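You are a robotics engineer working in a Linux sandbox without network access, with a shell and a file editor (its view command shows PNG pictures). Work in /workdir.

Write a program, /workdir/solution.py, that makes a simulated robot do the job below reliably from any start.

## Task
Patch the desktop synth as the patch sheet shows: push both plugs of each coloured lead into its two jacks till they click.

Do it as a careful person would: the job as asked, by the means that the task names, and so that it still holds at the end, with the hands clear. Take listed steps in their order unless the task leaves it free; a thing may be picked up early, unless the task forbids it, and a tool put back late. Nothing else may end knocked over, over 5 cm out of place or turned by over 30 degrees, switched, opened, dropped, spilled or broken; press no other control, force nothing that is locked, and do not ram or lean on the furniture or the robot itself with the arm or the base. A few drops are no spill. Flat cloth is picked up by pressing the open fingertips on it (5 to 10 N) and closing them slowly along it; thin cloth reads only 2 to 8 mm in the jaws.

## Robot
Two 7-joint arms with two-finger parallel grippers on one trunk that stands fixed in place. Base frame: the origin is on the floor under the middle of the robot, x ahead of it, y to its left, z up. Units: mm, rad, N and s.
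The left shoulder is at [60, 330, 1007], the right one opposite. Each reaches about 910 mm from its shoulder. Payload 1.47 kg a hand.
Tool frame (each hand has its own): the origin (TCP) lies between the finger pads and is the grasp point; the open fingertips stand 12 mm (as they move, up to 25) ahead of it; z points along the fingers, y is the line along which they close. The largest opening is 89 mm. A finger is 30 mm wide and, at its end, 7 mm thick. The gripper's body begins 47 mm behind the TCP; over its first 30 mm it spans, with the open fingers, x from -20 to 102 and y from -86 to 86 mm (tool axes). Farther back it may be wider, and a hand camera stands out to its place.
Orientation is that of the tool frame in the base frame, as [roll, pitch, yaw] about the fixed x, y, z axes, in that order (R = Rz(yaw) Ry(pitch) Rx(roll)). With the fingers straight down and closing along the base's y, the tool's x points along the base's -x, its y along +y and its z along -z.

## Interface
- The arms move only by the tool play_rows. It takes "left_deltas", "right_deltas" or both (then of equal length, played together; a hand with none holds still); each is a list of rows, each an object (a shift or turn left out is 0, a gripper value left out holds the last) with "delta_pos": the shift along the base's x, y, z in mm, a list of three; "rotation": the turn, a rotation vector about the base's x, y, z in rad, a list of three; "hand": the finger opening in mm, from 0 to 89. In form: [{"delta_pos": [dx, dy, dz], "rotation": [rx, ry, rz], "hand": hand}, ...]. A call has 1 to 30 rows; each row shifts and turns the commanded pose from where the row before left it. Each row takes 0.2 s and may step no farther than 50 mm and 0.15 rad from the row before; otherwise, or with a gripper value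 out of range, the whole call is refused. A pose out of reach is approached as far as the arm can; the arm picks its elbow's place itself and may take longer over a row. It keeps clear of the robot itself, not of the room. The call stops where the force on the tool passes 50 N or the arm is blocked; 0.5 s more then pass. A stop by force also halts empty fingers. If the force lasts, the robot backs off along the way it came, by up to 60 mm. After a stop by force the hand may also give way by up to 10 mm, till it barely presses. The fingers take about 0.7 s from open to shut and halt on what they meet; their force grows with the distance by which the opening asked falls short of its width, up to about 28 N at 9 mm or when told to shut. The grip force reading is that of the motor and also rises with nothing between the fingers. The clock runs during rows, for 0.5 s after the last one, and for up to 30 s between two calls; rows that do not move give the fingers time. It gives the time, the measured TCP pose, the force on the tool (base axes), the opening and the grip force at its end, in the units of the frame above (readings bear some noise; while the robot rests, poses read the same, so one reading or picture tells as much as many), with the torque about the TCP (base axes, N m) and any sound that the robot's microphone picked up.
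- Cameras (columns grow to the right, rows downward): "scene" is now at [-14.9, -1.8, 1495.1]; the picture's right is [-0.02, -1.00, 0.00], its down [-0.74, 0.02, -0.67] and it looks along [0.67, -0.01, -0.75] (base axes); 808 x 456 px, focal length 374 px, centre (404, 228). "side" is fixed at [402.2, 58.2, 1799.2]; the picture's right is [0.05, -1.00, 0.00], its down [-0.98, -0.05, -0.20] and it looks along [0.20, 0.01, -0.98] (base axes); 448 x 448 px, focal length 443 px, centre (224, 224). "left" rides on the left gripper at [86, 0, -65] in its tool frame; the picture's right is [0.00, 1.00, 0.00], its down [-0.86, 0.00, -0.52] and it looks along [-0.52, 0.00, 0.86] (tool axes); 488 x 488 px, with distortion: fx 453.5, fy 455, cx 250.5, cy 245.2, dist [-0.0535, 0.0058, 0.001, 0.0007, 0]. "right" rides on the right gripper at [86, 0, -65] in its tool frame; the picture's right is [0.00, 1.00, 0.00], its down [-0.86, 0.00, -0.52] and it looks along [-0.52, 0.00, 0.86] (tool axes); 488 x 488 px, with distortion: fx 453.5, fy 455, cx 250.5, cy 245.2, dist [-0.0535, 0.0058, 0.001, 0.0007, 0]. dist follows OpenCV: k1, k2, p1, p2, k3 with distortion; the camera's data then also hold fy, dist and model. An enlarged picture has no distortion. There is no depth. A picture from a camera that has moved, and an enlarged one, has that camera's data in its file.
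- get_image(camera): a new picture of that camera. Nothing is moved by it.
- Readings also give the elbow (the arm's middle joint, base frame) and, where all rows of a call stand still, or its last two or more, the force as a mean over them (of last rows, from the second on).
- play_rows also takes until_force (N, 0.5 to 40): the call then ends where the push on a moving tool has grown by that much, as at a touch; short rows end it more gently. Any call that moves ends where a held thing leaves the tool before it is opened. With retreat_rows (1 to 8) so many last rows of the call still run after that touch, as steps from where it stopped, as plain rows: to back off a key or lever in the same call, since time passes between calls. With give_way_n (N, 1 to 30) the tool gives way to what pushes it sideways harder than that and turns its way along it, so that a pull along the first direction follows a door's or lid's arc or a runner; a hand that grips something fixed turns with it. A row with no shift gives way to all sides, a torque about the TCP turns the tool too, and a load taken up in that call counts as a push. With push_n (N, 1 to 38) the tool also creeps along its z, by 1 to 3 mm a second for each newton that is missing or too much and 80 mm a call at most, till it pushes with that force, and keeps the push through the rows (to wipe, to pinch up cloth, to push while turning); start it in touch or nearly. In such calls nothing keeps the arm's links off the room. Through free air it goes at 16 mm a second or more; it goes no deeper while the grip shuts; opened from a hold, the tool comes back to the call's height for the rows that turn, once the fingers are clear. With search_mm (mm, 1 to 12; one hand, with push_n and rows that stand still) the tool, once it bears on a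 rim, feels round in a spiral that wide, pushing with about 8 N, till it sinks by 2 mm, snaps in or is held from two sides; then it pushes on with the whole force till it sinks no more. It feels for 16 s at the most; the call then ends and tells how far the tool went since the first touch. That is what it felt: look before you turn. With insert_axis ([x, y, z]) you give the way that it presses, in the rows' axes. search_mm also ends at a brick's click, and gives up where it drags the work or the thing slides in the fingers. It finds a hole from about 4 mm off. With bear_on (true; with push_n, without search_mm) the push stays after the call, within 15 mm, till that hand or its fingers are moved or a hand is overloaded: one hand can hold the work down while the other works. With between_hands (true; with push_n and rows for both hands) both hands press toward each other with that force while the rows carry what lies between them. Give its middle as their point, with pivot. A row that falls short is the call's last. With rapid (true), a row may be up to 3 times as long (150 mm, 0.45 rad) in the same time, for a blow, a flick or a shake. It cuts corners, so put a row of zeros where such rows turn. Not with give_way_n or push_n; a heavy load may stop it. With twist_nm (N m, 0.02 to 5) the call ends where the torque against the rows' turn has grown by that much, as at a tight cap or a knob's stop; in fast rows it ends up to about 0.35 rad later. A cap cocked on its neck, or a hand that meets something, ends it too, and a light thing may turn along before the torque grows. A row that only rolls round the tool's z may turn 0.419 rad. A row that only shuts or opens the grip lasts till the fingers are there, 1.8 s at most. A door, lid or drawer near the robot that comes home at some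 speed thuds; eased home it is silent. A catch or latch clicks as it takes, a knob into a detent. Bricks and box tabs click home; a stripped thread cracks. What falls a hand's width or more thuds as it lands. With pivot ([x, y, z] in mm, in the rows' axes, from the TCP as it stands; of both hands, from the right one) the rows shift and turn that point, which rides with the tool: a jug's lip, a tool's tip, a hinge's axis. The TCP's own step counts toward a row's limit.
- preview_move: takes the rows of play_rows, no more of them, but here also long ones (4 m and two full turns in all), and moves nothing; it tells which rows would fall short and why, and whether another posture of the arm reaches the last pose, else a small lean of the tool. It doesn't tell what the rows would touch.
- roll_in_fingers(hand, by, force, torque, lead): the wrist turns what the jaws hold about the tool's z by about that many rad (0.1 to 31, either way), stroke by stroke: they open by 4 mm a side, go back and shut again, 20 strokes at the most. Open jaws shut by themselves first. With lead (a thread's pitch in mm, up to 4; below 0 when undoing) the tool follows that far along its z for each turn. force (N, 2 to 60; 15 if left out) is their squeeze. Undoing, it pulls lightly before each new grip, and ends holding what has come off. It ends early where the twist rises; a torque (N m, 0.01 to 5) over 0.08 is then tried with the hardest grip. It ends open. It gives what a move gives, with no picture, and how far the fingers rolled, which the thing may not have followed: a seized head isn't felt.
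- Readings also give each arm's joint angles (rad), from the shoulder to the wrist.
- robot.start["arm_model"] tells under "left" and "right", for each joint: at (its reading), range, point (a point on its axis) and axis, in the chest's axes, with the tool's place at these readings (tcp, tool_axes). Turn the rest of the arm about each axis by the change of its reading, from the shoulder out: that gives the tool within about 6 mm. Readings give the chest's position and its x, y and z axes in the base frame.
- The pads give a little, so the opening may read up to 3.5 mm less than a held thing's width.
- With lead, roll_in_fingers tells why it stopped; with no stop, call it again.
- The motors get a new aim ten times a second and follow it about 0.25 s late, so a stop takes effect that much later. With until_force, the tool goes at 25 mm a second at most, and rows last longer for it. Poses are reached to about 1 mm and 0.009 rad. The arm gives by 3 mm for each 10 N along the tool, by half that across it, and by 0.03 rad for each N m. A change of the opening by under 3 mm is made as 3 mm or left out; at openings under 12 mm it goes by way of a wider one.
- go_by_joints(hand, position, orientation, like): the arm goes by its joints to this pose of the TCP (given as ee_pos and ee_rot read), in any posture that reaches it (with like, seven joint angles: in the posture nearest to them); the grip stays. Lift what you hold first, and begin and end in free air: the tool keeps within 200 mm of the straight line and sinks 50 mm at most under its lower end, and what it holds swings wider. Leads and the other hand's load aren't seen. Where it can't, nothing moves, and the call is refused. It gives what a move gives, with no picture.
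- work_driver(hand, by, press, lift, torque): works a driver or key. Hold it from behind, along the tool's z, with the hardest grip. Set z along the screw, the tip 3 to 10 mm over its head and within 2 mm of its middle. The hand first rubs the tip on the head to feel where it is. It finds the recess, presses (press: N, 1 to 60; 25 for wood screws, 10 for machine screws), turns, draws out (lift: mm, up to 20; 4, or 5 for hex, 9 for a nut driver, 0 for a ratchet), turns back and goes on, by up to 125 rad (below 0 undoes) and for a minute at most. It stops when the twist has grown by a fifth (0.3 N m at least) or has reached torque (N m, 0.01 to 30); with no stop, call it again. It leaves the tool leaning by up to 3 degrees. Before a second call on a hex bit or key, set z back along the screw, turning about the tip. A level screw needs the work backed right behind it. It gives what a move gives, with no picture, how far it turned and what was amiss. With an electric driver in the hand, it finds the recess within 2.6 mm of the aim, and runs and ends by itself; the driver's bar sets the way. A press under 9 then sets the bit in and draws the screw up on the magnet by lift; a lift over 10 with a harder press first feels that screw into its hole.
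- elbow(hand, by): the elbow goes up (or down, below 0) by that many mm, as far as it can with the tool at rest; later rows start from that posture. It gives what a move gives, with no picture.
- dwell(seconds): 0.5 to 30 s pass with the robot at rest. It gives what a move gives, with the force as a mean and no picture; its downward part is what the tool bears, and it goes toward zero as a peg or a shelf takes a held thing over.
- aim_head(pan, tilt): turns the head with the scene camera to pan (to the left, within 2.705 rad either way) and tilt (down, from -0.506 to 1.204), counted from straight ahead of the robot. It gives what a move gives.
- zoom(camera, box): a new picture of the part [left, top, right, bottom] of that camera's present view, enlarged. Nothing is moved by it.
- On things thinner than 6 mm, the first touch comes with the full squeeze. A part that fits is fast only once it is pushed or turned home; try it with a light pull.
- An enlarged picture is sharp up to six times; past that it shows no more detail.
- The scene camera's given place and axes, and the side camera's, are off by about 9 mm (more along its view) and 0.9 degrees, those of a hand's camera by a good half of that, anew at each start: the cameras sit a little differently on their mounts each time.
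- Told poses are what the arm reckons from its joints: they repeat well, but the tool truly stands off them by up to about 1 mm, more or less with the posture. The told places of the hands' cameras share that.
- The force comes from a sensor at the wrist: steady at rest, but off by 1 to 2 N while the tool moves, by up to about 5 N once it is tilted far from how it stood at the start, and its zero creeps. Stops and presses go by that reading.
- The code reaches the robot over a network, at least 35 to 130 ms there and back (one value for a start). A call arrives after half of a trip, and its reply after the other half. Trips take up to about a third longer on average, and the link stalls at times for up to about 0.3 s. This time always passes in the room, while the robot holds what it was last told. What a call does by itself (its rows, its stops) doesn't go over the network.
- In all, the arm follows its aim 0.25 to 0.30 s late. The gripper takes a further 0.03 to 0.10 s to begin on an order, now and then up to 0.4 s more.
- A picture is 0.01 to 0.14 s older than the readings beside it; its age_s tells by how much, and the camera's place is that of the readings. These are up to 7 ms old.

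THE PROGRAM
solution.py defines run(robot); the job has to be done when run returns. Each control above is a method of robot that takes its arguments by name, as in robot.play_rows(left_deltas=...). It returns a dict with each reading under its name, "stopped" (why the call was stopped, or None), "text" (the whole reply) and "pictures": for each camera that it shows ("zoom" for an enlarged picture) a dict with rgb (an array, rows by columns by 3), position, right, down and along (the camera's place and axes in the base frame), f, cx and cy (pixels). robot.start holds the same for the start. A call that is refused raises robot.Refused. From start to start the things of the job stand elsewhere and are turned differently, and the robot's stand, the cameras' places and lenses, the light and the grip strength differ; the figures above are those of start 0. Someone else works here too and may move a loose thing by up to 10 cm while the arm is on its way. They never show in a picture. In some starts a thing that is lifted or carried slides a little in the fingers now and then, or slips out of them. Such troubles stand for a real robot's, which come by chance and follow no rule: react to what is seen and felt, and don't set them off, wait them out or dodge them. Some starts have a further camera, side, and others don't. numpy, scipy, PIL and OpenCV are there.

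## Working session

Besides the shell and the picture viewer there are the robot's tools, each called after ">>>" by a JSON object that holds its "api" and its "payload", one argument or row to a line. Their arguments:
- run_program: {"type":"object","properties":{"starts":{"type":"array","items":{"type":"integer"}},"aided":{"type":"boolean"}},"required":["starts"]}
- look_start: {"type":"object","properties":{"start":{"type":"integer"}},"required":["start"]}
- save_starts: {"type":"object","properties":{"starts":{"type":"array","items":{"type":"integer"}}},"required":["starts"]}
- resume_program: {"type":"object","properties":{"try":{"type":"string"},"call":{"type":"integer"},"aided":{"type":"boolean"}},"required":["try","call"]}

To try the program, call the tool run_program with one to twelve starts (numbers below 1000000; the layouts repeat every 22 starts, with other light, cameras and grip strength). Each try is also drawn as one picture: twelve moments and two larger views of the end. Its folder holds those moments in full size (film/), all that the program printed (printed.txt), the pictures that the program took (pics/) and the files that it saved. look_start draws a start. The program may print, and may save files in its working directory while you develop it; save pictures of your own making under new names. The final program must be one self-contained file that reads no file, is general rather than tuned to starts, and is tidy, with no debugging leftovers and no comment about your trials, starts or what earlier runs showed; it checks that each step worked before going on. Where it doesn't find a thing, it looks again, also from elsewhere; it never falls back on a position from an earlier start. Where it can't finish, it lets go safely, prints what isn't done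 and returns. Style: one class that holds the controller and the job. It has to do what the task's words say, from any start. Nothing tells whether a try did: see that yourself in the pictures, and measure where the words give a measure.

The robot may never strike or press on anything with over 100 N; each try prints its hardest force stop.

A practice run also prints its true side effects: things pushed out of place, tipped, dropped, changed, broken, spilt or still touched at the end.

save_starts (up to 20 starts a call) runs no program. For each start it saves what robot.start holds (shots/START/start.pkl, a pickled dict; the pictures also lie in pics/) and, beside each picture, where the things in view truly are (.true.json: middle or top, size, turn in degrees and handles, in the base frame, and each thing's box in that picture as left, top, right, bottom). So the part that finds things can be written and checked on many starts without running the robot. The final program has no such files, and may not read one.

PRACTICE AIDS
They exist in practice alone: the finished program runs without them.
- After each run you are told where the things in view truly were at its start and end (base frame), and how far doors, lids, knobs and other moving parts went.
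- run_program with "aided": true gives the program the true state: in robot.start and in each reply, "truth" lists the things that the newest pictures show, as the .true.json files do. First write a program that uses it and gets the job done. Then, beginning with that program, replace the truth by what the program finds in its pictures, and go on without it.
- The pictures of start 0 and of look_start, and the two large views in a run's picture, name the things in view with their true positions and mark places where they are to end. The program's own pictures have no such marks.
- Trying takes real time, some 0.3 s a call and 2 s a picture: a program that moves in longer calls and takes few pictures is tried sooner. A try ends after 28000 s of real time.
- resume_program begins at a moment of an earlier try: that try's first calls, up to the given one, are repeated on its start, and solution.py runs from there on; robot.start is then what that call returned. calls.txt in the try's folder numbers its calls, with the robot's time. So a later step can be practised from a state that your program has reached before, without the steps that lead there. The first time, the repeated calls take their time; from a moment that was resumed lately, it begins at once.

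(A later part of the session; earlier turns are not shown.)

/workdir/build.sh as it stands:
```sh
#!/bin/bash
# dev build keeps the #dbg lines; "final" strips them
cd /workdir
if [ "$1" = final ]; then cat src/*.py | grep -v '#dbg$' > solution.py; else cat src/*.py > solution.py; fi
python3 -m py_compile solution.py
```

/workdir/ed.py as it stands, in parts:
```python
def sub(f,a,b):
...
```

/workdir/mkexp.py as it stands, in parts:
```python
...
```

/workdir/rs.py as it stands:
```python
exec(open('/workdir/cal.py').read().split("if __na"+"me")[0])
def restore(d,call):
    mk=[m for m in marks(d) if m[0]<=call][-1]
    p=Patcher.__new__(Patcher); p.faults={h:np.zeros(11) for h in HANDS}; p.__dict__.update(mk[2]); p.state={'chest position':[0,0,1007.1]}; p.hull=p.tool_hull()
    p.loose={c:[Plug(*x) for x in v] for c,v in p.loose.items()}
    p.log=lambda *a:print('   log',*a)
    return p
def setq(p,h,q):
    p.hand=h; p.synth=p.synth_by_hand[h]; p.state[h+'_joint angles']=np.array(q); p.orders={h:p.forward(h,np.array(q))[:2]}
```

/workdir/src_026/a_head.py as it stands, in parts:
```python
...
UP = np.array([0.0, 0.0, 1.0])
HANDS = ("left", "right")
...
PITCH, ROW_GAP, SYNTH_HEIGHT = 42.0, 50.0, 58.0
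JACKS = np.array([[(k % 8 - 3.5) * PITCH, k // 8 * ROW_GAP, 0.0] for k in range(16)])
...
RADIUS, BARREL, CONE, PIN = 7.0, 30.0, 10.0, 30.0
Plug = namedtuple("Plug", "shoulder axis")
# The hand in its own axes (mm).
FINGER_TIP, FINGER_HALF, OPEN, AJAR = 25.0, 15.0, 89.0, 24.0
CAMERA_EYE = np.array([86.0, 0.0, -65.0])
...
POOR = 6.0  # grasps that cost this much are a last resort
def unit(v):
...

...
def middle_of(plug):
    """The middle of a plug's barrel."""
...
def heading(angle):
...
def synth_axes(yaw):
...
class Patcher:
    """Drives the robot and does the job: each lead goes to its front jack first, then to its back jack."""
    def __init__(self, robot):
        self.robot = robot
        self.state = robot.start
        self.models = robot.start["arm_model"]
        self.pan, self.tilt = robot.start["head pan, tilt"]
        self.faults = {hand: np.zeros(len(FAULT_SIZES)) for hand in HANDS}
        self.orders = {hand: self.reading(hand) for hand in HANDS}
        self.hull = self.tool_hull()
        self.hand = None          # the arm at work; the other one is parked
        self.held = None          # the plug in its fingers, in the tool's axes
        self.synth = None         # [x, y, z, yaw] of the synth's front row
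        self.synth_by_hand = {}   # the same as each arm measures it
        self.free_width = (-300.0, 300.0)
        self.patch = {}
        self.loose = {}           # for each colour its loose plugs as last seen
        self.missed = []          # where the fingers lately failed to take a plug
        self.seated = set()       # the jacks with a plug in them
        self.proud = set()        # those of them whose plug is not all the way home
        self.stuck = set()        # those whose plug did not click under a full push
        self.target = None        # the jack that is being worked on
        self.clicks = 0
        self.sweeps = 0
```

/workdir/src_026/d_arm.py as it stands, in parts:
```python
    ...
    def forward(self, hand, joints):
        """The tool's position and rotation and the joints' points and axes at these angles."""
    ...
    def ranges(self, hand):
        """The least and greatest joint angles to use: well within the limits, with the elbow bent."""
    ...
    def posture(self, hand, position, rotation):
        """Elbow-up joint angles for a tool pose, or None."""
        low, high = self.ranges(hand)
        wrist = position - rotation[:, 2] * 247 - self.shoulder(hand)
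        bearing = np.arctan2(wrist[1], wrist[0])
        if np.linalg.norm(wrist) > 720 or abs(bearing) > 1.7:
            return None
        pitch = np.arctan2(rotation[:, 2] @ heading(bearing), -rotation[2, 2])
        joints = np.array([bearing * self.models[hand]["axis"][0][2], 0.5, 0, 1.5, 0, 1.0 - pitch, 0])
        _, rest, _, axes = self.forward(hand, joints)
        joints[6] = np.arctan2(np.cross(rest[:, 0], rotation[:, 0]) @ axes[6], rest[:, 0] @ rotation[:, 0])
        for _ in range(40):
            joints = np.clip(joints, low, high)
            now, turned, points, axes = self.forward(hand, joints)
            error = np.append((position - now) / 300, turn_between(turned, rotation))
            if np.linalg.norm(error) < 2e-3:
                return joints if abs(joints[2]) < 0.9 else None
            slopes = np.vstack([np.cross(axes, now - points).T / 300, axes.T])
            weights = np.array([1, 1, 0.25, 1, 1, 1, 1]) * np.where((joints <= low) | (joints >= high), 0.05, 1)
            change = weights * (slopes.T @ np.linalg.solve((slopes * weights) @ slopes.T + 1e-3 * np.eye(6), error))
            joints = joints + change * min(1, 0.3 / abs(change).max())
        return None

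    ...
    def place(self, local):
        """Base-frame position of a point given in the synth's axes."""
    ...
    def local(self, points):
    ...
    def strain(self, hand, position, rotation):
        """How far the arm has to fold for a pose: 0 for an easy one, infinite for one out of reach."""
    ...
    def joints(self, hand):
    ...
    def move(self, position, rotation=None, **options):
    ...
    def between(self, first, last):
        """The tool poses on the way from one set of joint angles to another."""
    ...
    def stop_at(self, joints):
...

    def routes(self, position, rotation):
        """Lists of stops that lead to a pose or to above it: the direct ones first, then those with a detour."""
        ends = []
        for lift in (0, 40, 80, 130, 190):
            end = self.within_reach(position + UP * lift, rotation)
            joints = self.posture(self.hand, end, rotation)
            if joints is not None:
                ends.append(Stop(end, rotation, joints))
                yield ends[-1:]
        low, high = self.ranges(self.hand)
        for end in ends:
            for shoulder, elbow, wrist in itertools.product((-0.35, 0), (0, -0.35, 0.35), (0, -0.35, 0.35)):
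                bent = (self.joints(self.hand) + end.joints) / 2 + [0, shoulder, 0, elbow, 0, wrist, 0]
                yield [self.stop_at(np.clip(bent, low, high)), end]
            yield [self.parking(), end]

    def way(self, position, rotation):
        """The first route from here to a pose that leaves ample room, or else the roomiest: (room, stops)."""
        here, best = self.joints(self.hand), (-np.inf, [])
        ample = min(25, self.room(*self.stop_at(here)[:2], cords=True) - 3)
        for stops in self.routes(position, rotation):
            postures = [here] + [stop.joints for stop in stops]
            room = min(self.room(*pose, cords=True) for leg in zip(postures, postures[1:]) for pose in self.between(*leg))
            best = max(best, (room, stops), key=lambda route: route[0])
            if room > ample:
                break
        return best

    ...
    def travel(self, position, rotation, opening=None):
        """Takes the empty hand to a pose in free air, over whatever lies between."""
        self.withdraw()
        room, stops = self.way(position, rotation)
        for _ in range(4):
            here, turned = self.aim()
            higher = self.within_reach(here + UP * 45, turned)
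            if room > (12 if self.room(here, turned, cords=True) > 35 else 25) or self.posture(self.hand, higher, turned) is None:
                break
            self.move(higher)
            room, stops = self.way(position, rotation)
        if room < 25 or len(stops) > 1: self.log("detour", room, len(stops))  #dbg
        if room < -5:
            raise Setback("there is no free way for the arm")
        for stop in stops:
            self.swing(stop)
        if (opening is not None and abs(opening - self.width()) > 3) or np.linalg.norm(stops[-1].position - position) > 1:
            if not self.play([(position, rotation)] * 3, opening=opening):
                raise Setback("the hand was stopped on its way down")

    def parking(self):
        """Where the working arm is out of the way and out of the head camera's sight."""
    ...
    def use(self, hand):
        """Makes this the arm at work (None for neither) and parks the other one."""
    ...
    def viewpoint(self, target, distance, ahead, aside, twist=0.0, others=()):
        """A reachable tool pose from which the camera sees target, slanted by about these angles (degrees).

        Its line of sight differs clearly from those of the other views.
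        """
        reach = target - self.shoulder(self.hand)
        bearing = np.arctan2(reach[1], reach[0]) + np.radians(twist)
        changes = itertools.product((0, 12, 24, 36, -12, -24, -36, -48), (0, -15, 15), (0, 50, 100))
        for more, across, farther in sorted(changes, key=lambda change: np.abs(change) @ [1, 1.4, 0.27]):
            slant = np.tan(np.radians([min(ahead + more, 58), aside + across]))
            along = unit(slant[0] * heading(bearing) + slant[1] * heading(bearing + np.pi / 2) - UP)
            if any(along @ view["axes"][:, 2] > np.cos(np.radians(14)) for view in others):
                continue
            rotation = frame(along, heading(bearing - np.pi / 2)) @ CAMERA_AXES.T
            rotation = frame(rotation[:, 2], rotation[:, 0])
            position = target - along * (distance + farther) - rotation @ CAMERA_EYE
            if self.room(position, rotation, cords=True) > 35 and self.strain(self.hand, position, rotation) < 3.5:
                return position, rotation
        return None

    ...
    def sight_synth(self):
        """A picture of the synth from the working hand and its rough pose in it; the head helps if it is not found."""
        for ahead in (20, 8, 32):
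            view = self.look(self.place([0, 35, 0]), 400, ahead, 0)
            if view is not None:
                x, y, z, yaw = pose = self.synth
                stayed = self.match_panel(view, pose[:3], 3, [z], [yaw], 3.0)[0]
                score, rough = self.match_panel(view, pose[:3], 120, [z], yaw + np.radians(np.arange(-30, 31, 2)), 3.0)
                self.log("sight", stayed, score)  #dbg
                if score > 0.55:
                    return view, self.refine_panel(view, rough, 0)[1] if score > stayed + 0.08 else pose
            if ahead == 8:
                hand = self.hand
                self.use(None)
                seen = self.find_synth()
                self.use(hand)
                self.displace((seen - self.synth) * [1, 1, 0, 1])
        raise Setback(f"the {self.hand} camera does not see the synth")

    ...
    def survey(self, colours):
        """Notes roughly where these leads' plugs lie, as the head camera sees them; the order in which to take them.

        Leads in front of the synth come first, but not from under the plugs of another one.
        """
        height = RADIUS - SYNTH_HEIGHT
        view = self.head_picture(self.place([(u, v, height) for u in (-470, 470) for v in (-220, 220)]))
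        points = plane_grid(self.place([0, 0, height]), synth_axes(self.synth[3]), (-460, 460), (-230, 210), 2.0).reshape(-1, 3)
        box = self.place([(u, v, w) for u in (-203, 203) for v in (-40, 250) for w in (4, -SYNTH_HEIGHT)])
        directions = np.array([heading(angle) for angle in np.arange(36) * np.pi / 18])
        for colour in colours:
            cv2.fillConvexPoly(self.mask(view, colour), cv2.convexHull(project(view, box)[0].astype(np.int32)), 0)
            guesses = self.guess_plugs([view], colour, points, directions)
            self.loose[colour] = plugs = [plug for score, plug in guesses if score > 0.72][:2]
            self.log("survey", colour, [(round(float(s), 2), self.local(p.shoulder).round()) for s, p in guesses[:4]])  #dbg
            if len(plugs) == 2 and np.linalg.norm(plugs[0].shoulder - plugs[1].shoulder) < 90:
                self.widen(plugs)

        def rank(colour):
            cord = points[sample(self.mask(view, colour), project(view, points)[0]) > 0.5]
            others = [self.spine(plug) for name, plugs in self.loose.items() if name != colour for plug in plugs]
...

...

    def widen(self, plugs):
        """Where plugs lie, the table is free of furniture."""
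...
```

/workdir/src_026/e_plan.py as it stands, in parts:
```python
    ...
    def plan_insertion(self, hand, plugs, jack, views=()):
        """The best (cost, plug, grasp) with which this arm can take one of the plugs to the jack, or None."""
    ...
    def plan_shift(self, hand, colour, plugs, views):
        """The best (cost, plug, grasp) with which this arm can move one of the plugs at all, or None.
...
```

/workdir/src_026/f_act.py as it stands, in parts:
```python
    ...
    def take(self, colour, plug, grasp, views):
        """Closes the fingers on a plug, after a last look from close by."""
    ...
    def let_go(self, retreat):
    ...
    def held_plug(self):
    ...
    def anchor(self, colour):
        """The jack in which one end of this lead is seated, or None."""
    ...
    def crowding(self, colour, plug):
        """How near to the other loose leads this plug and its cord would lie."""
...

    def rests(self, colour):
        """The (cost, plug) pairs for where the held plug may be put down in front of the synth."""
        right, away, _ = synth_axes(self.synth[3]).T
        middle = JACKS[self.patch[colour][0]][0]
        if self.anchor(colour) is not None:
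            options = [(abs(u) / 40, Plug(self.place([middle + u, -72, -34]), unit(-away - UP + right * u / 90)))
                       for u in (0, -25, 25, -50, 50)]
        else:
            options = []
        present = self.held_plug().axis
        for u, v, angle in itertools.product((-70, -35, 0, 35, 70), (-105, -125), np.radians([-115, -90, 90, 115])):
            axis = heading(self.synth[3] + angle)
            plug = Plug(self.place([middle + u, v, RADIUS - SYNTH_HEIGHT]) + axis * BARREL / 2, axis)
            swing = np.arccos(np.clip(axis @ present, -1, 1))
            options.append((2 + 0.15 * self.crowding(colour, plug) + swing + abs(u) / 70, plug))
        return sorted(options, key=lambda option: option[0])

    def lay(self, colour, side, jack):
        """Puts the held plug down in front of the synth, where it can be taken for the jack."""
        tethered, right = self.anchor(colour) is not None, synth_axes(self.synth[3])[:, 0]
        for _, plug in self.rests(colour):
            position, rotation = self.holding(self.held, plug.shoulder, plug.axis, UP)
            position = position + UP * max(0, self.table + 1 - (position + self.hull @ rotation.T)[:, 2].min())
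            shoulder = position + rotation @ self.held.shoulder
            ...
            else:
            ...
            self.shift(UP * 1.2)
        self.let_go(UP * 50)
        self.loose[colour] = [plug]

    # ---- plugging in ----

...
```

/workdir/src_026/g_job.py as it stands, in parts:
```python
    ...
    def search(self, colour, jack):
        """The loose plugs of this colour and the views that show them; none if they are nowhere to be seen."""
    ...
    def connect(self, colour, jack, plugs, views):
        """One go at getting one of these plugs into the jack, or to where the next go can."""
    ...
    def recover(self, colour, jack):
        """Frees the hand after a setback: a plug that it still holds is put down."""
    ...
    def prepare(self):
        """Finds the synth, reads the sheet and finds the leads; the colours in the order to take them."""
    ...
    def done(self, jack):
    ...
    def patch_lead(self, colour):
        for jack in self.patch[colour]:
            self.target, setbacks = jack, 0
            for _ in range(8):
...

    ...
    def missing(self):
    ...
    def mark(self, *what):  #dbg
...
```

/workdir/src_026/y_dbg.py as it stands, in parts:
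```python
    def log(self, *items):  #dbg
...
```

```bash
cd /workdir && cat > tw.py <<'E'
exec(open('/workdir/rs.py').read())
import re,glob
rows=[]
for d in sorted(glob.glob('runs/02[146]_start*')):
    try: p=restore(d,300)
    except Exception as e: continue
    for l in open(d+'/log.txt'):
        m=re.search(r'#(\d+) +(\.|NOTE) ([lr]) 0 joints.* q \[(.*?)\]',l)
        if m:
            h='left' if m[3]=='l' else 'right'; q=np.array(m[4].split(),float)
            pos,rot,pts,ax=p.forward(h,q); pl=p.posture(h,pos,rot)
            dev=np.inf if pl is None else abs(pl-q).max()
            s=np.array([1,1 if h=='left' else -1,1])
            rows.append((dev,d[-11:],int(m[1]),h[0],q,pl,pts[5]*s,None if pl is None else p.forward(h,pl)[2][3]*s))
print(len(rows)); np.set_printoptions(precision=2,suppress=True,linewidth=220)
big=[r for r in rows if 0.6<r[0]<np.inf]
print(len(big), sum(r[0]==np.inf for r in rows))
seen=set()
for r in sorted(big,key=lambda r:-r[0]):
    k=(r[1],tuple(r[4].round(0)))
    if k in seen: continue
    seen.add(k); print(round(r[0],1),*r[1:6],r[6].round(),r[7].round())
print('wrists nearest to the body')
for r in sorted([r for r in rows if r[0]<0.3],key=lambda r:np.hypot(r[6][0],max(0,r[6][1])))[:14]: print(*r[1:5],r[6].round(),r[7].round())
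print('most across')
for r in sorted([r for r in rows if r[0]<0.3],key=lambda r:r[7][1])[:8]: print(*r[1:5],r[6].round(),r[7].round())
E
python3 tw.py | cut -c1-200 | head -80
```

```text
5572
210 38
3.2 026_start42 1034 r [ 0.69  0.51 -0.11  2.41  1.28 -0.77 -0.65] [ 0.71  0.19 -0.46  2.45 -1.88  0.55  2.14] [344. 144. 921.] [ 152.  280. 1286.]
3.2 026_start39 1220 r [ 0.74  0.52 -0.1   2.4   1.28 -0.77 -0.67] [ 0.77  0.21 -0.46  2.44 -1.88  0.54  2.13] [334. 125. 919.] [ 152.  272. 1284.]
3.2 026_start29 1380 r [ 0.67  0.52 -0.1   2.39  1.24 -0.78 -0.63] [ 0.78  0.22 -0.53  2.42 -1.91  0.52  2.18] [351. 143. 921.] [ 156.  272. 1283.]
3.1 026_start39 1956 r [ 0.27  0.32  0.15  2.41  1.41 -0.32 -0.99] [ 0.54  0.28 -0.56  2.37 -1.71 -0.06  1.85] [380. 189. 987.] [ 181.  290. 1276.]
3.1 026_start42 1032 r [ 0.28  0.3   0.07  2.42  1.43 -0.3  -1.  ] [ 0.41  0.25 -0.5   2.39 -1.68 -0.03  1.8 ] [387. 211. 991.] [ 177.  306. 1280.]
3.1 026_start29 1378 r [ 0.27  0.32  0.08  2.41  1.37 -0.32 -0.95] [ 0.47  0.28 -0.55  2.35 -1.74 -0.04  1.87] [389. 211. 986.] [ 183.  299. 1277.]
3.0 026_start39 816 r [ 1.17  0.25 -0.69  2.44  1.35 -0.19 -0.57] [ 0.48  0.11 -0.39  2.4  -1.63  0.05  2.01] [ 360.  165. 1023.] [ 142.  310. 1293.]
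2.7 026_start31 126 l [ 0.55 -0.23 -0.31  2.12  0.59 -0.13  0.05] [ 0.05 -0.08 -0.15  1.7  -2.15 -0.33  2.78] [ 391.  265. 1266.] [  89.  336. 1303.]
2.1 026_start35 1461 l [ 1.24  0.36 -0.63  2.29  1.34 -0.04 -0.65] [ 0.92  0.27 -0.61  2.4  -0.76 -0.13  1.16] [ 364.   99. 1022.] [ 157.  252. 1277.]
2.0 024_start20 764 r [ 1.58 -0.67 -1.01  1.84  1.27 -0.93 -0.59] [-0.41 -0.29  0.24  2.16  0.51 -0.2   0.81] [ 402.  330. 1357.] [  34.  305. 1303.]
1.8 026_start27 1228 l [ 2.11  1.76 -1.25  2.07  2.85 -0.09 -1.29] [ 1.15  0.89 -0.24  2.24  1.07 -1.26 -0.28] [290.  -6. 849.] [ 178.   98. 1152.]
1.7 026_start35 1142 l [ 2.1   1.76 -1.24  2.08  2.8  -0.09 -1.24] [ 1.13  0.89 -0.24  2.24  1.08 -1.26 -0.29] [294.   0. 846.] [ 181.  101. 1153.]
1.5 024_start12 1146 r [ 0.05  0.1   0.59  2.18  1.31 -0.84 -0.51] [ 1.48  0.13 -0.9   2.2   1.35 -0.71 -0.45] [ 377.  104. 1135.] [ 107.  265. 1294.]
1.5 024_start16 1108 r [ 1.24  0.35 -0.64  1.95  1.42 -0.16 -0.54] [ 1.3   0.31 -0.89  2.16 -0.07 -0.2   0.86] [ 410.   46. 1121.] [ 132.  224. 1276.]
1.4 024_start17 767 r [ 1.16  0.23 -0.63  2.03  1.35 -0.07 -0.53] [ 0.74  0.15 -0.35  2.21 -0.04 -0.17  0.7 ] [ 416.   95. 1140.] [ 141.  281. 1289.]
1.2 024_start17 1039 r [ 1.01 -0.17 -0.68  2.52 -0.31 -0.28  0.56] [-0.23 -0.1   0.38  2.4  -1.05 -0.37  1.31] [ 351.  239. 1107.] [  83.  315. 1303.]
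1.2 026_start34 189 r [ 0.92 -0.25 -0.63  2.5  -0.18 -0.28  0.34] [-0.23 -0.15  0.28  2.35 -1.13 -0.41  1.32] [ 352.  258. 1134.] [  69.  317. 1304.]
1.1 026_start27 321 l [ 1.04  0.04 -0.74  2.74 -0.39 -0.66  0.77] [-0.04  0.03  0.35  2.75 -0.33 -0.65  0.7 ] [ 306.  254. 1008.] [ 119.  314. 1299.]
1.1 024_start17 515 r [ 1.11 -0.07 -0.63  2.3   0.28 -0.19  0.3 ] [ 0.74 -0.04 -0.47  2.24 -0.81 -0.19  1.3 ] [ 375.  172. 1150.] [ 102.  324. 1302.]
1.1 024_start15 128 r [ 0.94 -0.05 -0.74  2.45 -0.31 -0.33  0.64] [-0.14 -0.03  0.28  2.43 -0.52 -0.34  0.85] [ 382.  268. 1098.] [ 103.  321. 1302.]
1.1 026_start27 385 l [ 0.73 -0.07 -0.74  1.82  0.01  0.12  0.47] [-0.34 -0.05  0.32  1.81  0.26  0.13  0.28] [ 448.  348. 1311.] [  98.  326. 1302.]
1.0 024_start20 625 r [ 1.12 -0.06 -0.68  2.    0.32  0.16  0.27] [ 0.1  -0.05  0.33  1.99  0.49  0.18  0.14] [ 412.  174. 1246.] [  94.  309. 1302.]
1.0 026_start31 733 l [ 0.27 -0.39 -0.01  2.01  0.77 -0.21 -0.25] [ 0.18 -0.4  -0.12  2.08 -0.24 -0.21  0.72] [ 334.  258. 1359.] [  -4.  348. 1297.]
1.0 026_start30 733 r [ 0.94 -0.01 -0.79  2.84 -0.41 -0.39  0.73] [-0.06 -0.01  0.21  2.84 -0.44 -0.39  0.76] [286. 296. 998.] [ 110.  322. 1300.]
1.0 026_start39 991 r [ 0.63  0.1  -0.11  2.63 -1.1  -0.17  0.97] [ 0.18  0.07  0.53  2.74 -0.1  -0.17  0.12] [ 311.  186. 1011.] [ 120.  292. 1296.]
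1.0 026_start29 651 l [ 0.75  0.11 -0.63  1.55  0.48  0.36  0.2 ] [-0.17  0.09  0.35  1.57  0.25  0.33  0.35] [ 479.  256. 1348.] [ 138.  326. 1294.]
1.0 026_start39 759 r [ 0.54  0.13 -0.56  2.74 -0.46 -0.43  0.71] [-0.35  0.11  0.42  2.76 -0.11 -0.41  0.38] [317. 336. 987.] [ 143.  337. 1293.]
1.0 026_start27 1240 l [ 1.25  0.46 -0.61  1.67  1.28  0.58 -0.6 ] [ 0.46  0.4   0.35  1.73  0.76  0.31 -0.35] [ 418.  -19. 1162.] [ 195.  242. 1257.]
0.9 026_start42 496 r [ 1.07  0.06 -0.65  2.4   1.32 -0.05 -0.64] [ 0.13  0.04  0.29  2.43  1.14 -0.09 -0.49] [ 374.  187. 1083.] [ 120.  307. 1298.]
0.9 026_start39 82 r [ 0.91  0.34 -0.07  2.27  0.78 -0.35  0.8 ] [ 1.37  0.39 -0.74  2.34 -0.16 -0.31  1.74] [ 317.   40. 1010.] [ 124.  193. 1263.]
0.9 024_start17 781 r [ 0.61 -0.12 -0.26  2.42  0.73 -0.18 -0.47] [ 0.34 -0.13 -0.18  2.47 -0.2  -0.18  0.35] [ 366.  222. 1133.] [  77.  334. 1304.]
0.9 026_start32 258 r [ 0.89 -0.02 -0.7   2.43 -0.29 -0.35  0.66] [-0.04 -0.01  0.21  2.42 -0.36 -0.35  0.73] [ 388.  268. 1096.] [ 108.  321. 1301.]
0.9 026_start37 1060 r [-1.41  1.27  1.05  2.55 -0.5  -0.88 -0.81] [-0.53  0.76  0.15  2.42 -0.66 -1.35  0.1 ] [339. 381. 876.] [ 271.  443. 1184.]
0.9 026_start39 1964 r [ 0.31 -0.18 -0.2   1.84  0.7  -0.24 -0.31] [ 0.01 -0.18 -0.1   1.9  -0.19 -0.24  0.59] [ 408.  303. 1350.] [  58.  335. 1305.]
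0.9 024_start13 523 l [ 1.13  0.01 -0.64  1.91  0.3   0.16  0.28] [0.24 0.01 0.25 1.91 0.27 0.16 0.3 ] [ 415.  139. 1256.] [ 108.  305. 1300.]
0.9 026_start29 181 r [ 0.91 -0.13 -0.74  2.54 -0.35 -0.69  0.6 ] [ 0.02 -0.09  0.08  2.52 -0.47 -0.72  0.77] [ 360.  285. 1091.] [  86.  325. 1304.]
0.9 026_start30 1041 r [-0.18 -0.26  0.28  2.53  0.81 -0.11 -0.81] [-0.1  -0.27  0.04  2.59 -0.07 -0.13 -0.07] [ 347.  294. 1140.] [  32.  325. 1303.]
0.9 026_start33 191 r [ 1.06 -0.04 -0.78  2.4  -0.38 -0.66  0.67] [ 0.18 -0.03  0.08  2.39 -0.42 -0.67  0.73] [ 386.  239. 1110.] [ 103.  318. 1301.]
0.9 024_start26 458 l [ 1.   -0.02 -0.7   2.33 -0.28 -0.3   0.57] [ 0.13 -0.01  0.15  2.32 -0.37 -0.3   0.66] [ 397.  227. 1126.] [ 107.  316. 1301.]
0.9 /021_start8 80 r [ 1.69  1.53 -1.31  2.81  0.2  -1.15  1.37] [ 1.26  0.81 -0.85  2.74  0.42 -1.39  0.5 ] [288. 306. 946.] [ 170.  119. 1185.]
0.9 026_start28 599 r [ 0.44 -0.23 -0.56  2.2   0.02  0.12  0.29] [-0.42 -0.2   0.3   2.16  0.66  0.18 -0.2 ] [ 393.  393. 1230.] [  59.  313. 1304.]
0.9 026_start30 744 r [ 0.5   0.1  -0.47  2.77 -0.45 -0.41  0.7 ] [-0.29  0.09  0.38  2.79 -0.2  -0.39  0.47] [308. 323. 987.] [ 137.  332. 1295.]
0.9 024_start16 649 r [ 0.58  0.1  -0.4   2.76 -0.48 -0.4   0.71] [-0.2   0.09  0.45  2.78 -0.22 -0.38  0.47] [307. 285. 988.] [ 138.  323. 1294.]
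0.8 026_start27 798 l [ 0.09  0.29  0.21  2.44 -0.48 -0.13  0.26] [ 0.13  0.28  0.33  2.45  0.37 -0.13 -0.46] [388. 231. 992.] [ 187.  296. 1274.]
0.8 026_start37 638 l [ 0.69 -0.11 -0.56  2.14  0.17  0.04  0.27] [-0.14 -0.09  0.29  2.11  0.56  0.07 -0.04] [ 423.  294. 1215.] [  85.  319. 1303.]
0.8 024_start13 447 l [ 1.08  0.01 -0.79  2.04 -0.39 -0.33  0.75] [ 0.26  0.01  0.05  2.05 -0.34 -0.33  0.7 ] [ 438.  216. 1212.] [ 112.  314. 1300.]
0.8 026_start35 476 l [ 1.08 -0.02 -0.79  2.07 -0.37 -0.67  0.7 ] [ 0.26 -0.01  0.02  2.07 -0.38 -0.67  0.73] [ 432.  222. 1210.] [ 107.  317. 1301.]
0.8 026_start42 630 r [ 1.17  0.01 -0.75  2.35  0.47  0.57  0.17] [0.35 0.01 0.07 2.35 0.46 0.57 0.18] [ 381.  186. 1112.] [ 110.  308. 1300.]
0.8 026_start30 263 r [-0.16 -0.01  0.55  2.47 -1.44  0.22  1.33] [ 0.66 -0.01 -0.26  2.47 -1.45  0.23  1.33] [ 361.  206. 1083.] [ 107.  311. 1301.]
0.8 026_start34 586 r [ 0.49  0.1  -0.35  2.77 -0.47 -0.39  0.7 ] [-0.26  0.1   0.46  2.79 -0.2  -0.37  0.46] [306. 296. 986.] [ 139.  326. 1294.]
0.8 026_start28 199 r [-0.04 -0.01  0.52  2.51 -1.63  0.22  1.53] [ 0.77 -0.01 -0.29  2.51 -1.63  0.23  1.53] [ 341.  183. 1072.] [ 105.  308. 1301.]
0.8 024_start16 80 r [ 1.14  0.4  -0.18  2.2   0.65 -0.3   1.05] [ 1.4   0.43 -0.61  2.25 -0.16 -0.28  1.85] [ 288.   -5. 1005.] [ 118.  176. 1255.]
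0.8 024_start16 343 r [ 1.07  0.03 -0.77  2.01 -0.38 -0.31  0.76] [ 0.31  0.02  0.03  2.02 -0.23 -0.31  0.6 ] [ 441.  208. 1216.] [ 115.  311. 1299.]
0.8 026_start39 1286 r [ 0.02  0.    0.51  2.5  -1.63  0.23  1.53] [ 0.82  0.   -0.29  2.5  -1.63  0.23  1.53] [ 336.  168. 1072.] [ 105.  303. 1300.]
0.8 026_start37 260 r [-0.22 -0.27  0.49  2.53  0.25 -0.39 -0.29] [ 0.58 -0.21 -0.13  2.46  0.79 -0.47 -0.87] [ 337.  241. 1136.] [  55.  341. 1304.]
0.8 024_start18 330 r [ 0.9   0.42 -0.16  1.72  0.79 -0.05  0.53] [ 0.67  0.4   0.01  1.79  0.   -0.09  1.22] [ 417.  -16. 1136.] [ 187.  229. 1257.]
0.8 026_start33 394 l [ 0.78  0.   -0.84  1.76 -0.1   0.48  0.62] [-0.01 -0.   -0.05  1.76 -0.1   0.48  0.62] [ 463.  354. 1312.] [ 112.  333. 1300.]
0.8 026_start39 1803 r [ 0.04 -0.    0.49  2.5  -1.64  0.23  1.54] [ 0.82  0.   -0.29  2.5  -1.64  0.23  1.54] [ 336.  168. 1072.] [ 105.  303. 1300.]
0.8 026_start33 1037 r [-0.09 -0.19  0.29  2.45  0.8  -0.14 -0.8 ] [-0.04 -0.21  0.1   2.52  0.02 -0.15 -0.13] [ 364.  262. 1144.] [  52.  325. 1305.]
0.8 026_start30 576 l [ 1.15 -0.05 -0.78  2.12 -0.83 -0.15  1.04] [ 0.72 -0.06 -0.23  2.2  -0.05 -0.17  0.33] [ 415.  199. 1201.] [  94.  316. 1303.]
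0.8 026_start39 984 r [ 0.01 -0.01  0.51  2.47 -1.44  0.22  1.33] [ 0.79 -0.01 -0.27  2.47 -1.45  0.23  1.33] [ 342.  168. 1083.] [ 104.  306. 1301.]
0.8 026_start29 446 l [ 0.49 -0.3  -0.47  2.14 -0.01  0.28  0.25] [-0.29 -0.27  0.26  2.11  0.55  0.34 -0.15] [ 384.  354. 1274.] [  36.  309. 1303.]
0.8 026_start42 1040 r [ 0.2  -0.17 -0.17  1.85  0.69 -0.25 -0.29] [-0.12 -0.18 -0.03  1.91 -0.07 -0.24  0.49] [ 412.  328. 1343.] [  60.  331. 1305.]
0.8 024_start20 1896 r [ 0.09 -0.02  0.53  2.42 -1.2   0.24  1.1 ] [ 0.86 -0.02 -0.24  2.42 -1.22  0.25  1.11] [ 332.  134. 1100.] [  99.  303. 1301.]
0.8 024_start12 1192 r [ 0.02  0.    0.48  2.5  -1.62  0.23  1.52] [ 0.79  0.   -0.29  2.5  -1.62  0.23  1.52] [ 340.  177. 1072.] [ 106.  305. 1300.]
0.8 024_start12 513 r [ 0.63 -0.07 -0.3   2.36  0.61 -0.17 -0.36] [ 0.39 -0.07 -0.2   2.4  -0.15 -0.17  0.32] [ 383.  222. 1135.] [  91.  329. 1303.]
0.8 024_start16 1061 r [-0.08 -0.01  0.48  2.51 -1.62  0.23  1.52] [ 0.68 -0.01 -0.28  2.51 -1.62  0.24  1.52] [ 352.  206. 1072.] [ 106.  311. 1301.]
0.8 024_start19 785 l [ 0.65 -0.05 -0.64  2.1   0.05  0.08  0.42] [-0.09 -0.04  0.11  2.1   0.21  0.08  0.3 ] [ 440.  332. 1209.] [ 101.  328. 1302.]
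0.7 024_start20 2728 r [ 0.11 -0.02  0.5   2.42 -1.22  0.24  1.11] [ 0.85 -0.02 -0.24  2.42 -1.24  0.25  1.12] [ 334.  137. 1100.] [ 100.  304. 1301.]
0.7 026_start35 980 r [ 0.41  0.25  0.71  1.41  0.85 -0.82 -1.2 ] [ 0.99  0.19 -0.03  1.45  0.88 -0.72 -1.02] [ 313.  -49. 1347.] [ 120.  241. 1285.]
0.7 026_start42 255 r [ 1.11  0.01 -0.72  2.5  -0.09 -0.71  0.59] [ 0.37  0.01  0.02  2.5  -0.08 -0.71  0.58] [ 356.  208. 1070.] [ 110.  309. 1300.]
0.7 026_start31 363 l [-0.16  0.01 -0.09  2.69  1.93  0.96 -2.25] [-0.9   0.01  0.65  2.69  1.93  0.95 -2.25] [ 323.  397. 1023.] [ 113.  346. 1300.]
0.7 024_start20 1827 r [ 0.19  0.    0.46  2.48 -1.52  0.23  1.42] [ 0.93 -0.   -0.28  2.48 -1.52  0.23  1.42] [ 318.  134. 1077.] [ 102.  298. 1300.]
0.7 026_start34 998 r [ 0.31 -0.35 -0.68  2.2  -0.48  0.54  0.56] [-0.42 -0.27 -0.01  2.22 -0.04  0.48  0.24] [ 342.  487. 1252.] [  34.  319. 1303.]
0.7 026_start31 273 l [-0.78  0.19  0.71  2.13 -0.49  0.15 -1.36] [-0.05  0.14 -0.    2.15 -0.    0.12 -1.74] [ 463.  377. 1126.] [ 152.  334. 1290.]
0.7 026_start35 423 l [ 0.79 -0.02 -0.45  2.48  1.44  0.23 -1.34] [ 0.08 -0.02  0.26  2.48  1.45  0.24 -1.34] [ 364.  223. 1083.] [ 104.  313. 1301.]
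0.7 024_start11 326 l [ 1.03  0.04 -0.65  2.29 -0.33 -0.61  0.68] [ 0.34  0.03  0.06  2.29 -0.29 -0.6   0.63] [ 398.  192. 1121.] [ 117.  307. 1298.]
0.7 026_start32 645 l [ 0.71 -0.01 -0.64  1.98  0.09  0.2   0.42] [-0.   -0.01  0.07  1.98  0.11  0.2   0.4 ] [ 455.  304. 1238.] [ 110.  326. 1301.]
```

```bash
cd /workdir && cat > t27.py <<'E'
exec(open('/workdir/rs.py').read())
p=restore('runs/026_start27',1226); q=np.array([2.11,1.76,-1.25,2.07,2.85,-0.09,-1.29]); setq(p,'left',q)
end=p.parking(); print(end.joints.round(2), p.room(*p.stop_at(q)[:2],cords=True))
t=time.time(); r=p.way(*end[:2]); print(r[0],time.time()-t)
low,high=p.ranges('left')
def room(ps): return min(p.room(*pose,cords=True) for leg in zip(ps,ps[1:]) for pose in p.between(*leg))
for share in (0.5,0.3):
  res=[]
  for sh,el,wr in itertools.product((-0.7,-0.35,0),(0,-0.35,0.35,-0.7),(0,-0.35,0.35,0.7,-0.7)):
    bent=np.clip(q+(end.joints-q)*share+[0,sh,0,el,0,wr,0],low,high); res.append((round(room([q,bent,end.joints]),1),sh,el,wr))
  print(share,sorted(res)[::-1][:6])
E
python3 t27.py
```

```text
[-0.56 -0.36 -0.    2.03  0.    1.47  0.  ] 73.70949834790703
-24.91371465701627 0.7698583602905273
0.5 [(np.float64(22.5), -0.7, 0.35, -0.7), (np.float64(3.5), -0.7, -0.7, 0.7), (np.float64(-5.0), -0.7, 0.35, -0.35), (np.float64(-7.2), -0.7, 0, -0.7), (np.float64(-7.3), -0.7, -0.7, 0.35), (np.float64(-7.4), -0.7, -0.35, 0.7)]
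0.3 [(np.float64(56.0), -0.7, 0.35, -0.7), (np.float64(30.1), -0.7, -0.7, 0.35), (np.float64(27.3), -0.7, -0.7, 0.7), (np.float64(21.5), -0.7, 0.35, -0.35), (np.float64(20.4), -0.7, -0.7, -0.7), (np.float64(18.9), -0.7, -0.7, -0.35)]
```

```bash
cd /workdir && cat ed.py && cat > e1.py <<'E'
from ed import *
f='src/d_arm.py'
sub(f,'''    def routes(self, position, rotation):
        """Lists of stops that lead to a pose or to above it: the direct ones first, then those with a detour."""''',
'''    def routes(self, position, rotation, wide):
        """Lists of stops that lead to a pose or to above it: the direct ones first, then those with a detour."""''')
sub(f,'''        low, high = self.ranges(self.hand)
        for end in ends:
            for shoulder, elbow, wrist in itertools.product((-0.35, 0), (0, -0.35, 0.35), (0, -0.35, 0.35)):
                bent = (self.joints(self.hand) + end.joints) / 2 + [0, shoulder, 0, elbow, 0, wrist, 0]
                yield [self.stop_at(np.clip(bent, low, high)), end]
''','''        here, (share, bend) = self.joints(self.hand), (0.3, 0.7) if wide else (0.5, 0.35)
        for end in ends:
            for shoulder, elbow, wrist in itertools.product((-bend, 0), (0, -bend, bend), (0, -bend, bend)):
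                bent = here + (end.joints - here) * share + [0, shoulder, 0, elbow, 0, wrist, 0]
                yield [self.stop_at(np.clip(bent, *self.ranges(self.hand))), end]
''')
sub(f,'def way(self, position, rotation):','def way(self, position, rotation, wide=False):')
sub(f,'for stops in self.routes(position, rotation):','for stops in self.routes(position, rotation, wide):')
sub(f,'''            self.move(higher)
            room, stops = self.way(position, rotation)
''','''            risen = self.move(higher)
            room, stops = self.way(position, rotation)
            if not risen:
                break
        if room < 3:
            room, stops = max((room, stops), self.way(position, rotation, wide=True), key=lambda route: route[0])
''')
sub(f,'''            if self.room(position, rotation, cords=True) > 35 and self.strain(self.hand, position, rotation) < 3.5:
                return position, rotation
''','''            off_trunk = np.linalg.norm((position - rotation[:, 2] * WRIST - self.state["chest position"])[:2]) > 335
            if off_trunk and self.room(position, rotation, cords=True) > 35 and self.strain(self.hand, position, rotation) < 3.5:
                return position, rotation
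''')
sub(f,'rotation[:, 2] * 247','rotation[:, 2] * WRIST')
sub('src/a_head.py','FINGER_TIP, FINGER_HALF, OPEN, AJAR = 25.0, 15.0, 89.0, 24.0','FINGER_TIP, FINGER_HALF, WRIST, OPEN, AJAR = 25.0, 15.0, 247.0, 89.0, 24.0')
sub(f,'''                x, y, z, yaw = pose = self.synth
''','''                pose, (z, yaw) = self.synth, self.synth[2:]
''')
sub(f,'''            self.loose[colour] = plugs = [plug for score, plug in guesses if score > 0.72][:2]
''','''            plugs = [plug for score, plug in guesses if score > 0.72]
            pairs = [pair for pair in itertools.combinations(plugs, 2) if np.linalg.norm(pair[0].shoulder - pair[1].shoulder) < 70]
            self.loose[colour] = list(pairs[0]) if pairs else plugs[:2]
''')
sub(f,'''            if len(plugs) == 2 and np.linalg.norm(plugs[0].shoulder - plugs[1].shoulder) < 90:
                self.widen(plugs)
''','''            if pairs:
                self.widen(pairs[0])
''')
E
python3 e1.py; python3 - <<'E'
import glob,re,numpy as np
ds=[]
for d in sorted(glob.glob('/workdir/runs/02[146]_start*')):
    n=0
    for l in open(d+'/log.txt'):
        if ' survey ' in l and n<7:
            n+=1
            g=[(float(a),np.array([float(x) for x in b.split(',')])) for a,b in re.findall(r'\(([\d.]+), array\(\[(.*?)\]\)',l)]
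            g=[x for x in g if x[0]>0.72]
            if len(g)<2: print(d[-11:],l.split()[3],'only',len(g)); continue
            dist=np.linalg.norm(g[0][1]-g[1][1]); ds.append(dist)
            if dist>60: print(d[-11:],l.split()[3],round(dist),[(a,b[:2].tolist()) for a,b in g])
print(np.percentile(ds,[0,10,50,90]))
E
```

```text
def sub(f,a,b):
    s=open('/workdir/src/'+f).read()
    assert s.count(a)==1,(f,a,s.count(a))
    open('/workdir/src/'+f,'w').write(s.replace(a,b))
def between(f,a,b,new):
    s=open('/workdir/src/'+f).read()
    i=s.index(a); j=s.index(b,i) if b else len(s)
    open('/workdir/src/'+f,'w').write(s[:i]+new+s[j:])
021_start14 red only 1
/021_start2 red only 1
/021_start3 pink only 1
/021_start4 pink only 1
/021_start7 blue only 1
/021_start8 red only 1
/021_start9 red only 1
/021_start9 orange only 1
/021_start9 green only 1
024_start11 blue only 1
024_start12 red only 1
024_start15 red only 1
024_start16 orange 604 [(0.91, [-340.0, -6.0]), (0.9, [230.0, 193.0]), (0.88, [212.0, -35.0]), (0.87, [-305.0, 22.0])]
024_start16 blue only 1
024_start17 red only 1
026_start27 red only 1
026_start29 blue only 1
026_start30 red only 1
026_start31 red only 1
026_start31 green only 1
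026_start34 blue only 1
026_start35 orange 502 [(0.94, [-274.0, 59.0]), (0.92, [228.0, 48.0]), (0.92, [228.0, 162.0]), (0.87, [-317.0, 52.0])]
026_start35 blue only 1
026_start39 red only 1
026_start42 red only 1
[31.40063694 41.6940431  43.829214   46.01086828]Traceback (most recent call last):
  File "/workdir/e1.py", line 3, in <module>
    sub(f,'''    def routes(self, position, rotation):
    ~~~^^^^^^^^^^^^^^^^^^^^^^^^^^^^^^^^^^^^^^^^^^^^^^^
            """Lists of stops that lead to a pose or to above it: the direct ones first, then those with a detour."""''',
            ^^^^^^^^^^^^^^^^^^^^^^^^^^^^^^^^^^^^^^^^^^^^^^^^^^^^^^^^^^^^^^^^^^^^^^^^^^^^^^^^^^^^^^^^^^^^^^^^^^^^^^^^^^^^^
    '''    def routes(self, position, rotation, wide):
    ^^^^^^^^^^^^^^^^^^^^^^^^^^^^^^^^^^^^^^^^^^^^^^^^^^
            """Lists of stops that lead to a pose or to above it: the direct ones first, then those with a detour."""''')
            ^^^^^^^^^^^^^^^^^^^^^^^^^^^^^^^^^^^^^^^^^^^^^^^^^^^^^^^^^^^^^^^^^^^^^^^^^^^^^^^^^^^^^^^^^^^^^^^^^^^^^^^^^^^^^
  File "/workdir/ed.py", line 2, in sub
    s=open('/workdir/src/'+f).read()
      ~~~~^^^^^^^^^^^^^^^^^^^
FileNotFoundError: [Errno 2] No such file or directory: '/workdir/src/src/d_arm.py'
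```

```bash
cd /workdir && sed -i "s#'src/#'#g; s/< 70\]/< 60]/" e1.py && python3 e1.py && cat > e2.py <<'E'
from ed import *
f='f_act.py'
between(f,'    def rests(self, colour):','    def lay(self','''    def rests(self, colour):
        """The (cost, plug) pairs for where the held plug may be put down in front of the synth; new places come first.

        A plug whose other end is seated leans on the synth or points away from that end, or its cord would turn it.
        """
        right, away, _ = synth_axes(self.synth[3]).T
        middle, present = JACKS[self.patch[colour][0]][0], self.held_plug().axis
        if self.anchor(colour) is None:
            options, spots = [], itertools.product((-70, -35, 0, 35, 70), (-105, -125), (-115, -90, 90, 115))
        else:
            options = [(abs(u) / 40, Plug(self.place([middle + u, -72, -34]), unit(-away - UP + right * u / 90)))
                       for u in (0, -25, 25, -50, 50)]
            spots = [(-u * np.sign(angle), v, angle) for u in (60, 95) for v in (-95, -115) for angle in (-90, -70, 70, 90)]
        for u, v, angle in spots:
            axis = heading(self.synth[3] + np.radians(angle))
            plug = Plug(self.place([middle + u, v, RADIUS - SYNTH_HEIGHT]) + axis * BARREL / 2, axis)
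            swing = np.arccos(np.clip(axis @ present, -1, 1))
            options.append((2 + 0.15 * self.crowding(colour, plug) + swing + abs(u) / 70, plug))
        options = [(cost + POOR * sum(np.linalg.norm(plug.shoulder - place) < 30 for place in self.laid), plug)
                   for cost, plug in options]
        return sorted(options, key=lambda option: option[0])

''')
sub(f,'''        self.let_go(UP * 50)
        self.loose[colour] = [plug]
''','''        self.let_go(UP * 50)
        self.loose[colour] = [plug]
        self.laid.append(plug.shoulder)
''')
sub('a_head.py','''        self.seated = set()  ''','''        self.laid = []            # where plugs have been put down for the jack at hand
        self.seated = set()  ''')
sub('g_job.py','self.target, setbacks = jack, 0','self.target, self.laid, setbacks = jack, [], 0')
E
python3 e2.py && ./build.sh && cat src/z_run.py && cat > x_lay.py <<'E'

def run(robot):
    p = Patcher(Counting(robot)) if "Counting" in globals() else Patcher(robot)
    order = p.prepare()
    seed = int(abs(p.synth[0] * 10)) % 997
    rng = np.random.default_rng(seed)
    orig = Patcher.rests
    def flat(self, colour):
        options = [(rng.random() + (5 if plug.axis[2] < -0.1 else 0) + 3 * (plug.axis @ self.held_plug().axis < -0.2) + 1.5 * (cost > 8), plug) for cost, plug in orig(self, colour)]
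        return sorted(options, key=lambda o: o[0])
    for colour in order[:3]:
        front, back = p.patch[colour]
        keep = p.patch[colour]
        p.target = front
        try:
            for _ in range(3):
                if p.done(front):
                    break
                p.mark(colour, front)
                plugs, views = p.search(colour, front)
                p.connect(colour, front, plugs, views)
            p.target, p.laid, want = back, [], None
            Patcher.rests = flat
            for n in range(4):
                p.mark(colour, back)
                plugs, views = p.search(colour, back)
                a = lambda pl: round(float(np.degrees(np.arctan2(*(pl.axis @ synth_axes(p.synth[3]))[[0, 1]] * [-1, 1]))))
                if want is not None and plugs:
                    ok = [round(x[0], 1) if x else None for x in (p.plan_insertion(h, plugs[:1], back, views) for h in HANDS)]
                    print(colour, "want", (p.local(middle_of(want)) - JACKS[front]).round(), a(want), "got", (p.local(middle_of(plugs[0])) - JACKS[front]).round(), a(plugs[0]), round(plugs[0].axis[2], 2), ok)
                if n == 3 or not plugs:
                    break
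                plan = p.plan_shift(p.hand, colour, plugs, views)
                if plan is None or plan[2].held is None:
                    print("no shift"); break
                p.take(colour, plan[1], plan[2], views)
                p.lay(colour, plan[2].side, back)
                want = p.loose[colour][0]
        except Setback as s:
            print("setback", colour, s)
            Patcher.rests = orig
            p.recover(colour, back)
        Patcher.rests = orig
        p.patch_lead(colour)
    p.use(None)
    print(p.missing())
E
```

```text
def run(robot):
    robot = Counted(robot)  #dbg
    Patcher(robot).run()
CALLS = [0]  #dbg
class Counted:  #dbg
    def __init__(self, robot): self.r, self.start, self.Refused = robot, robot.start, robot.Refused  #dbg
    def __getattr__(self, name):  #dbg
        def call(**k):  #dbg
            CALLS[0] += 1  #dbg
            return getattr(self.r, name)(**k)  #dbg
        return call  #dbg
```

```bash
cd /workdir && sed -i 's/Patcher(Counting(robot)) if "Counting" in globals() else Patcher(robot)/Patcher(Counted(robot))/; s/order\[:3\]/order[:2]/' x_lay.py && python3 mkexp.py x_lay.py && tail -5 solution.py
```

```text
            p.recover(colour, back)
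        Patcher.rests = orig
        p.patch_lead(colour)
    p.use(None)
    print(p.missing())
```

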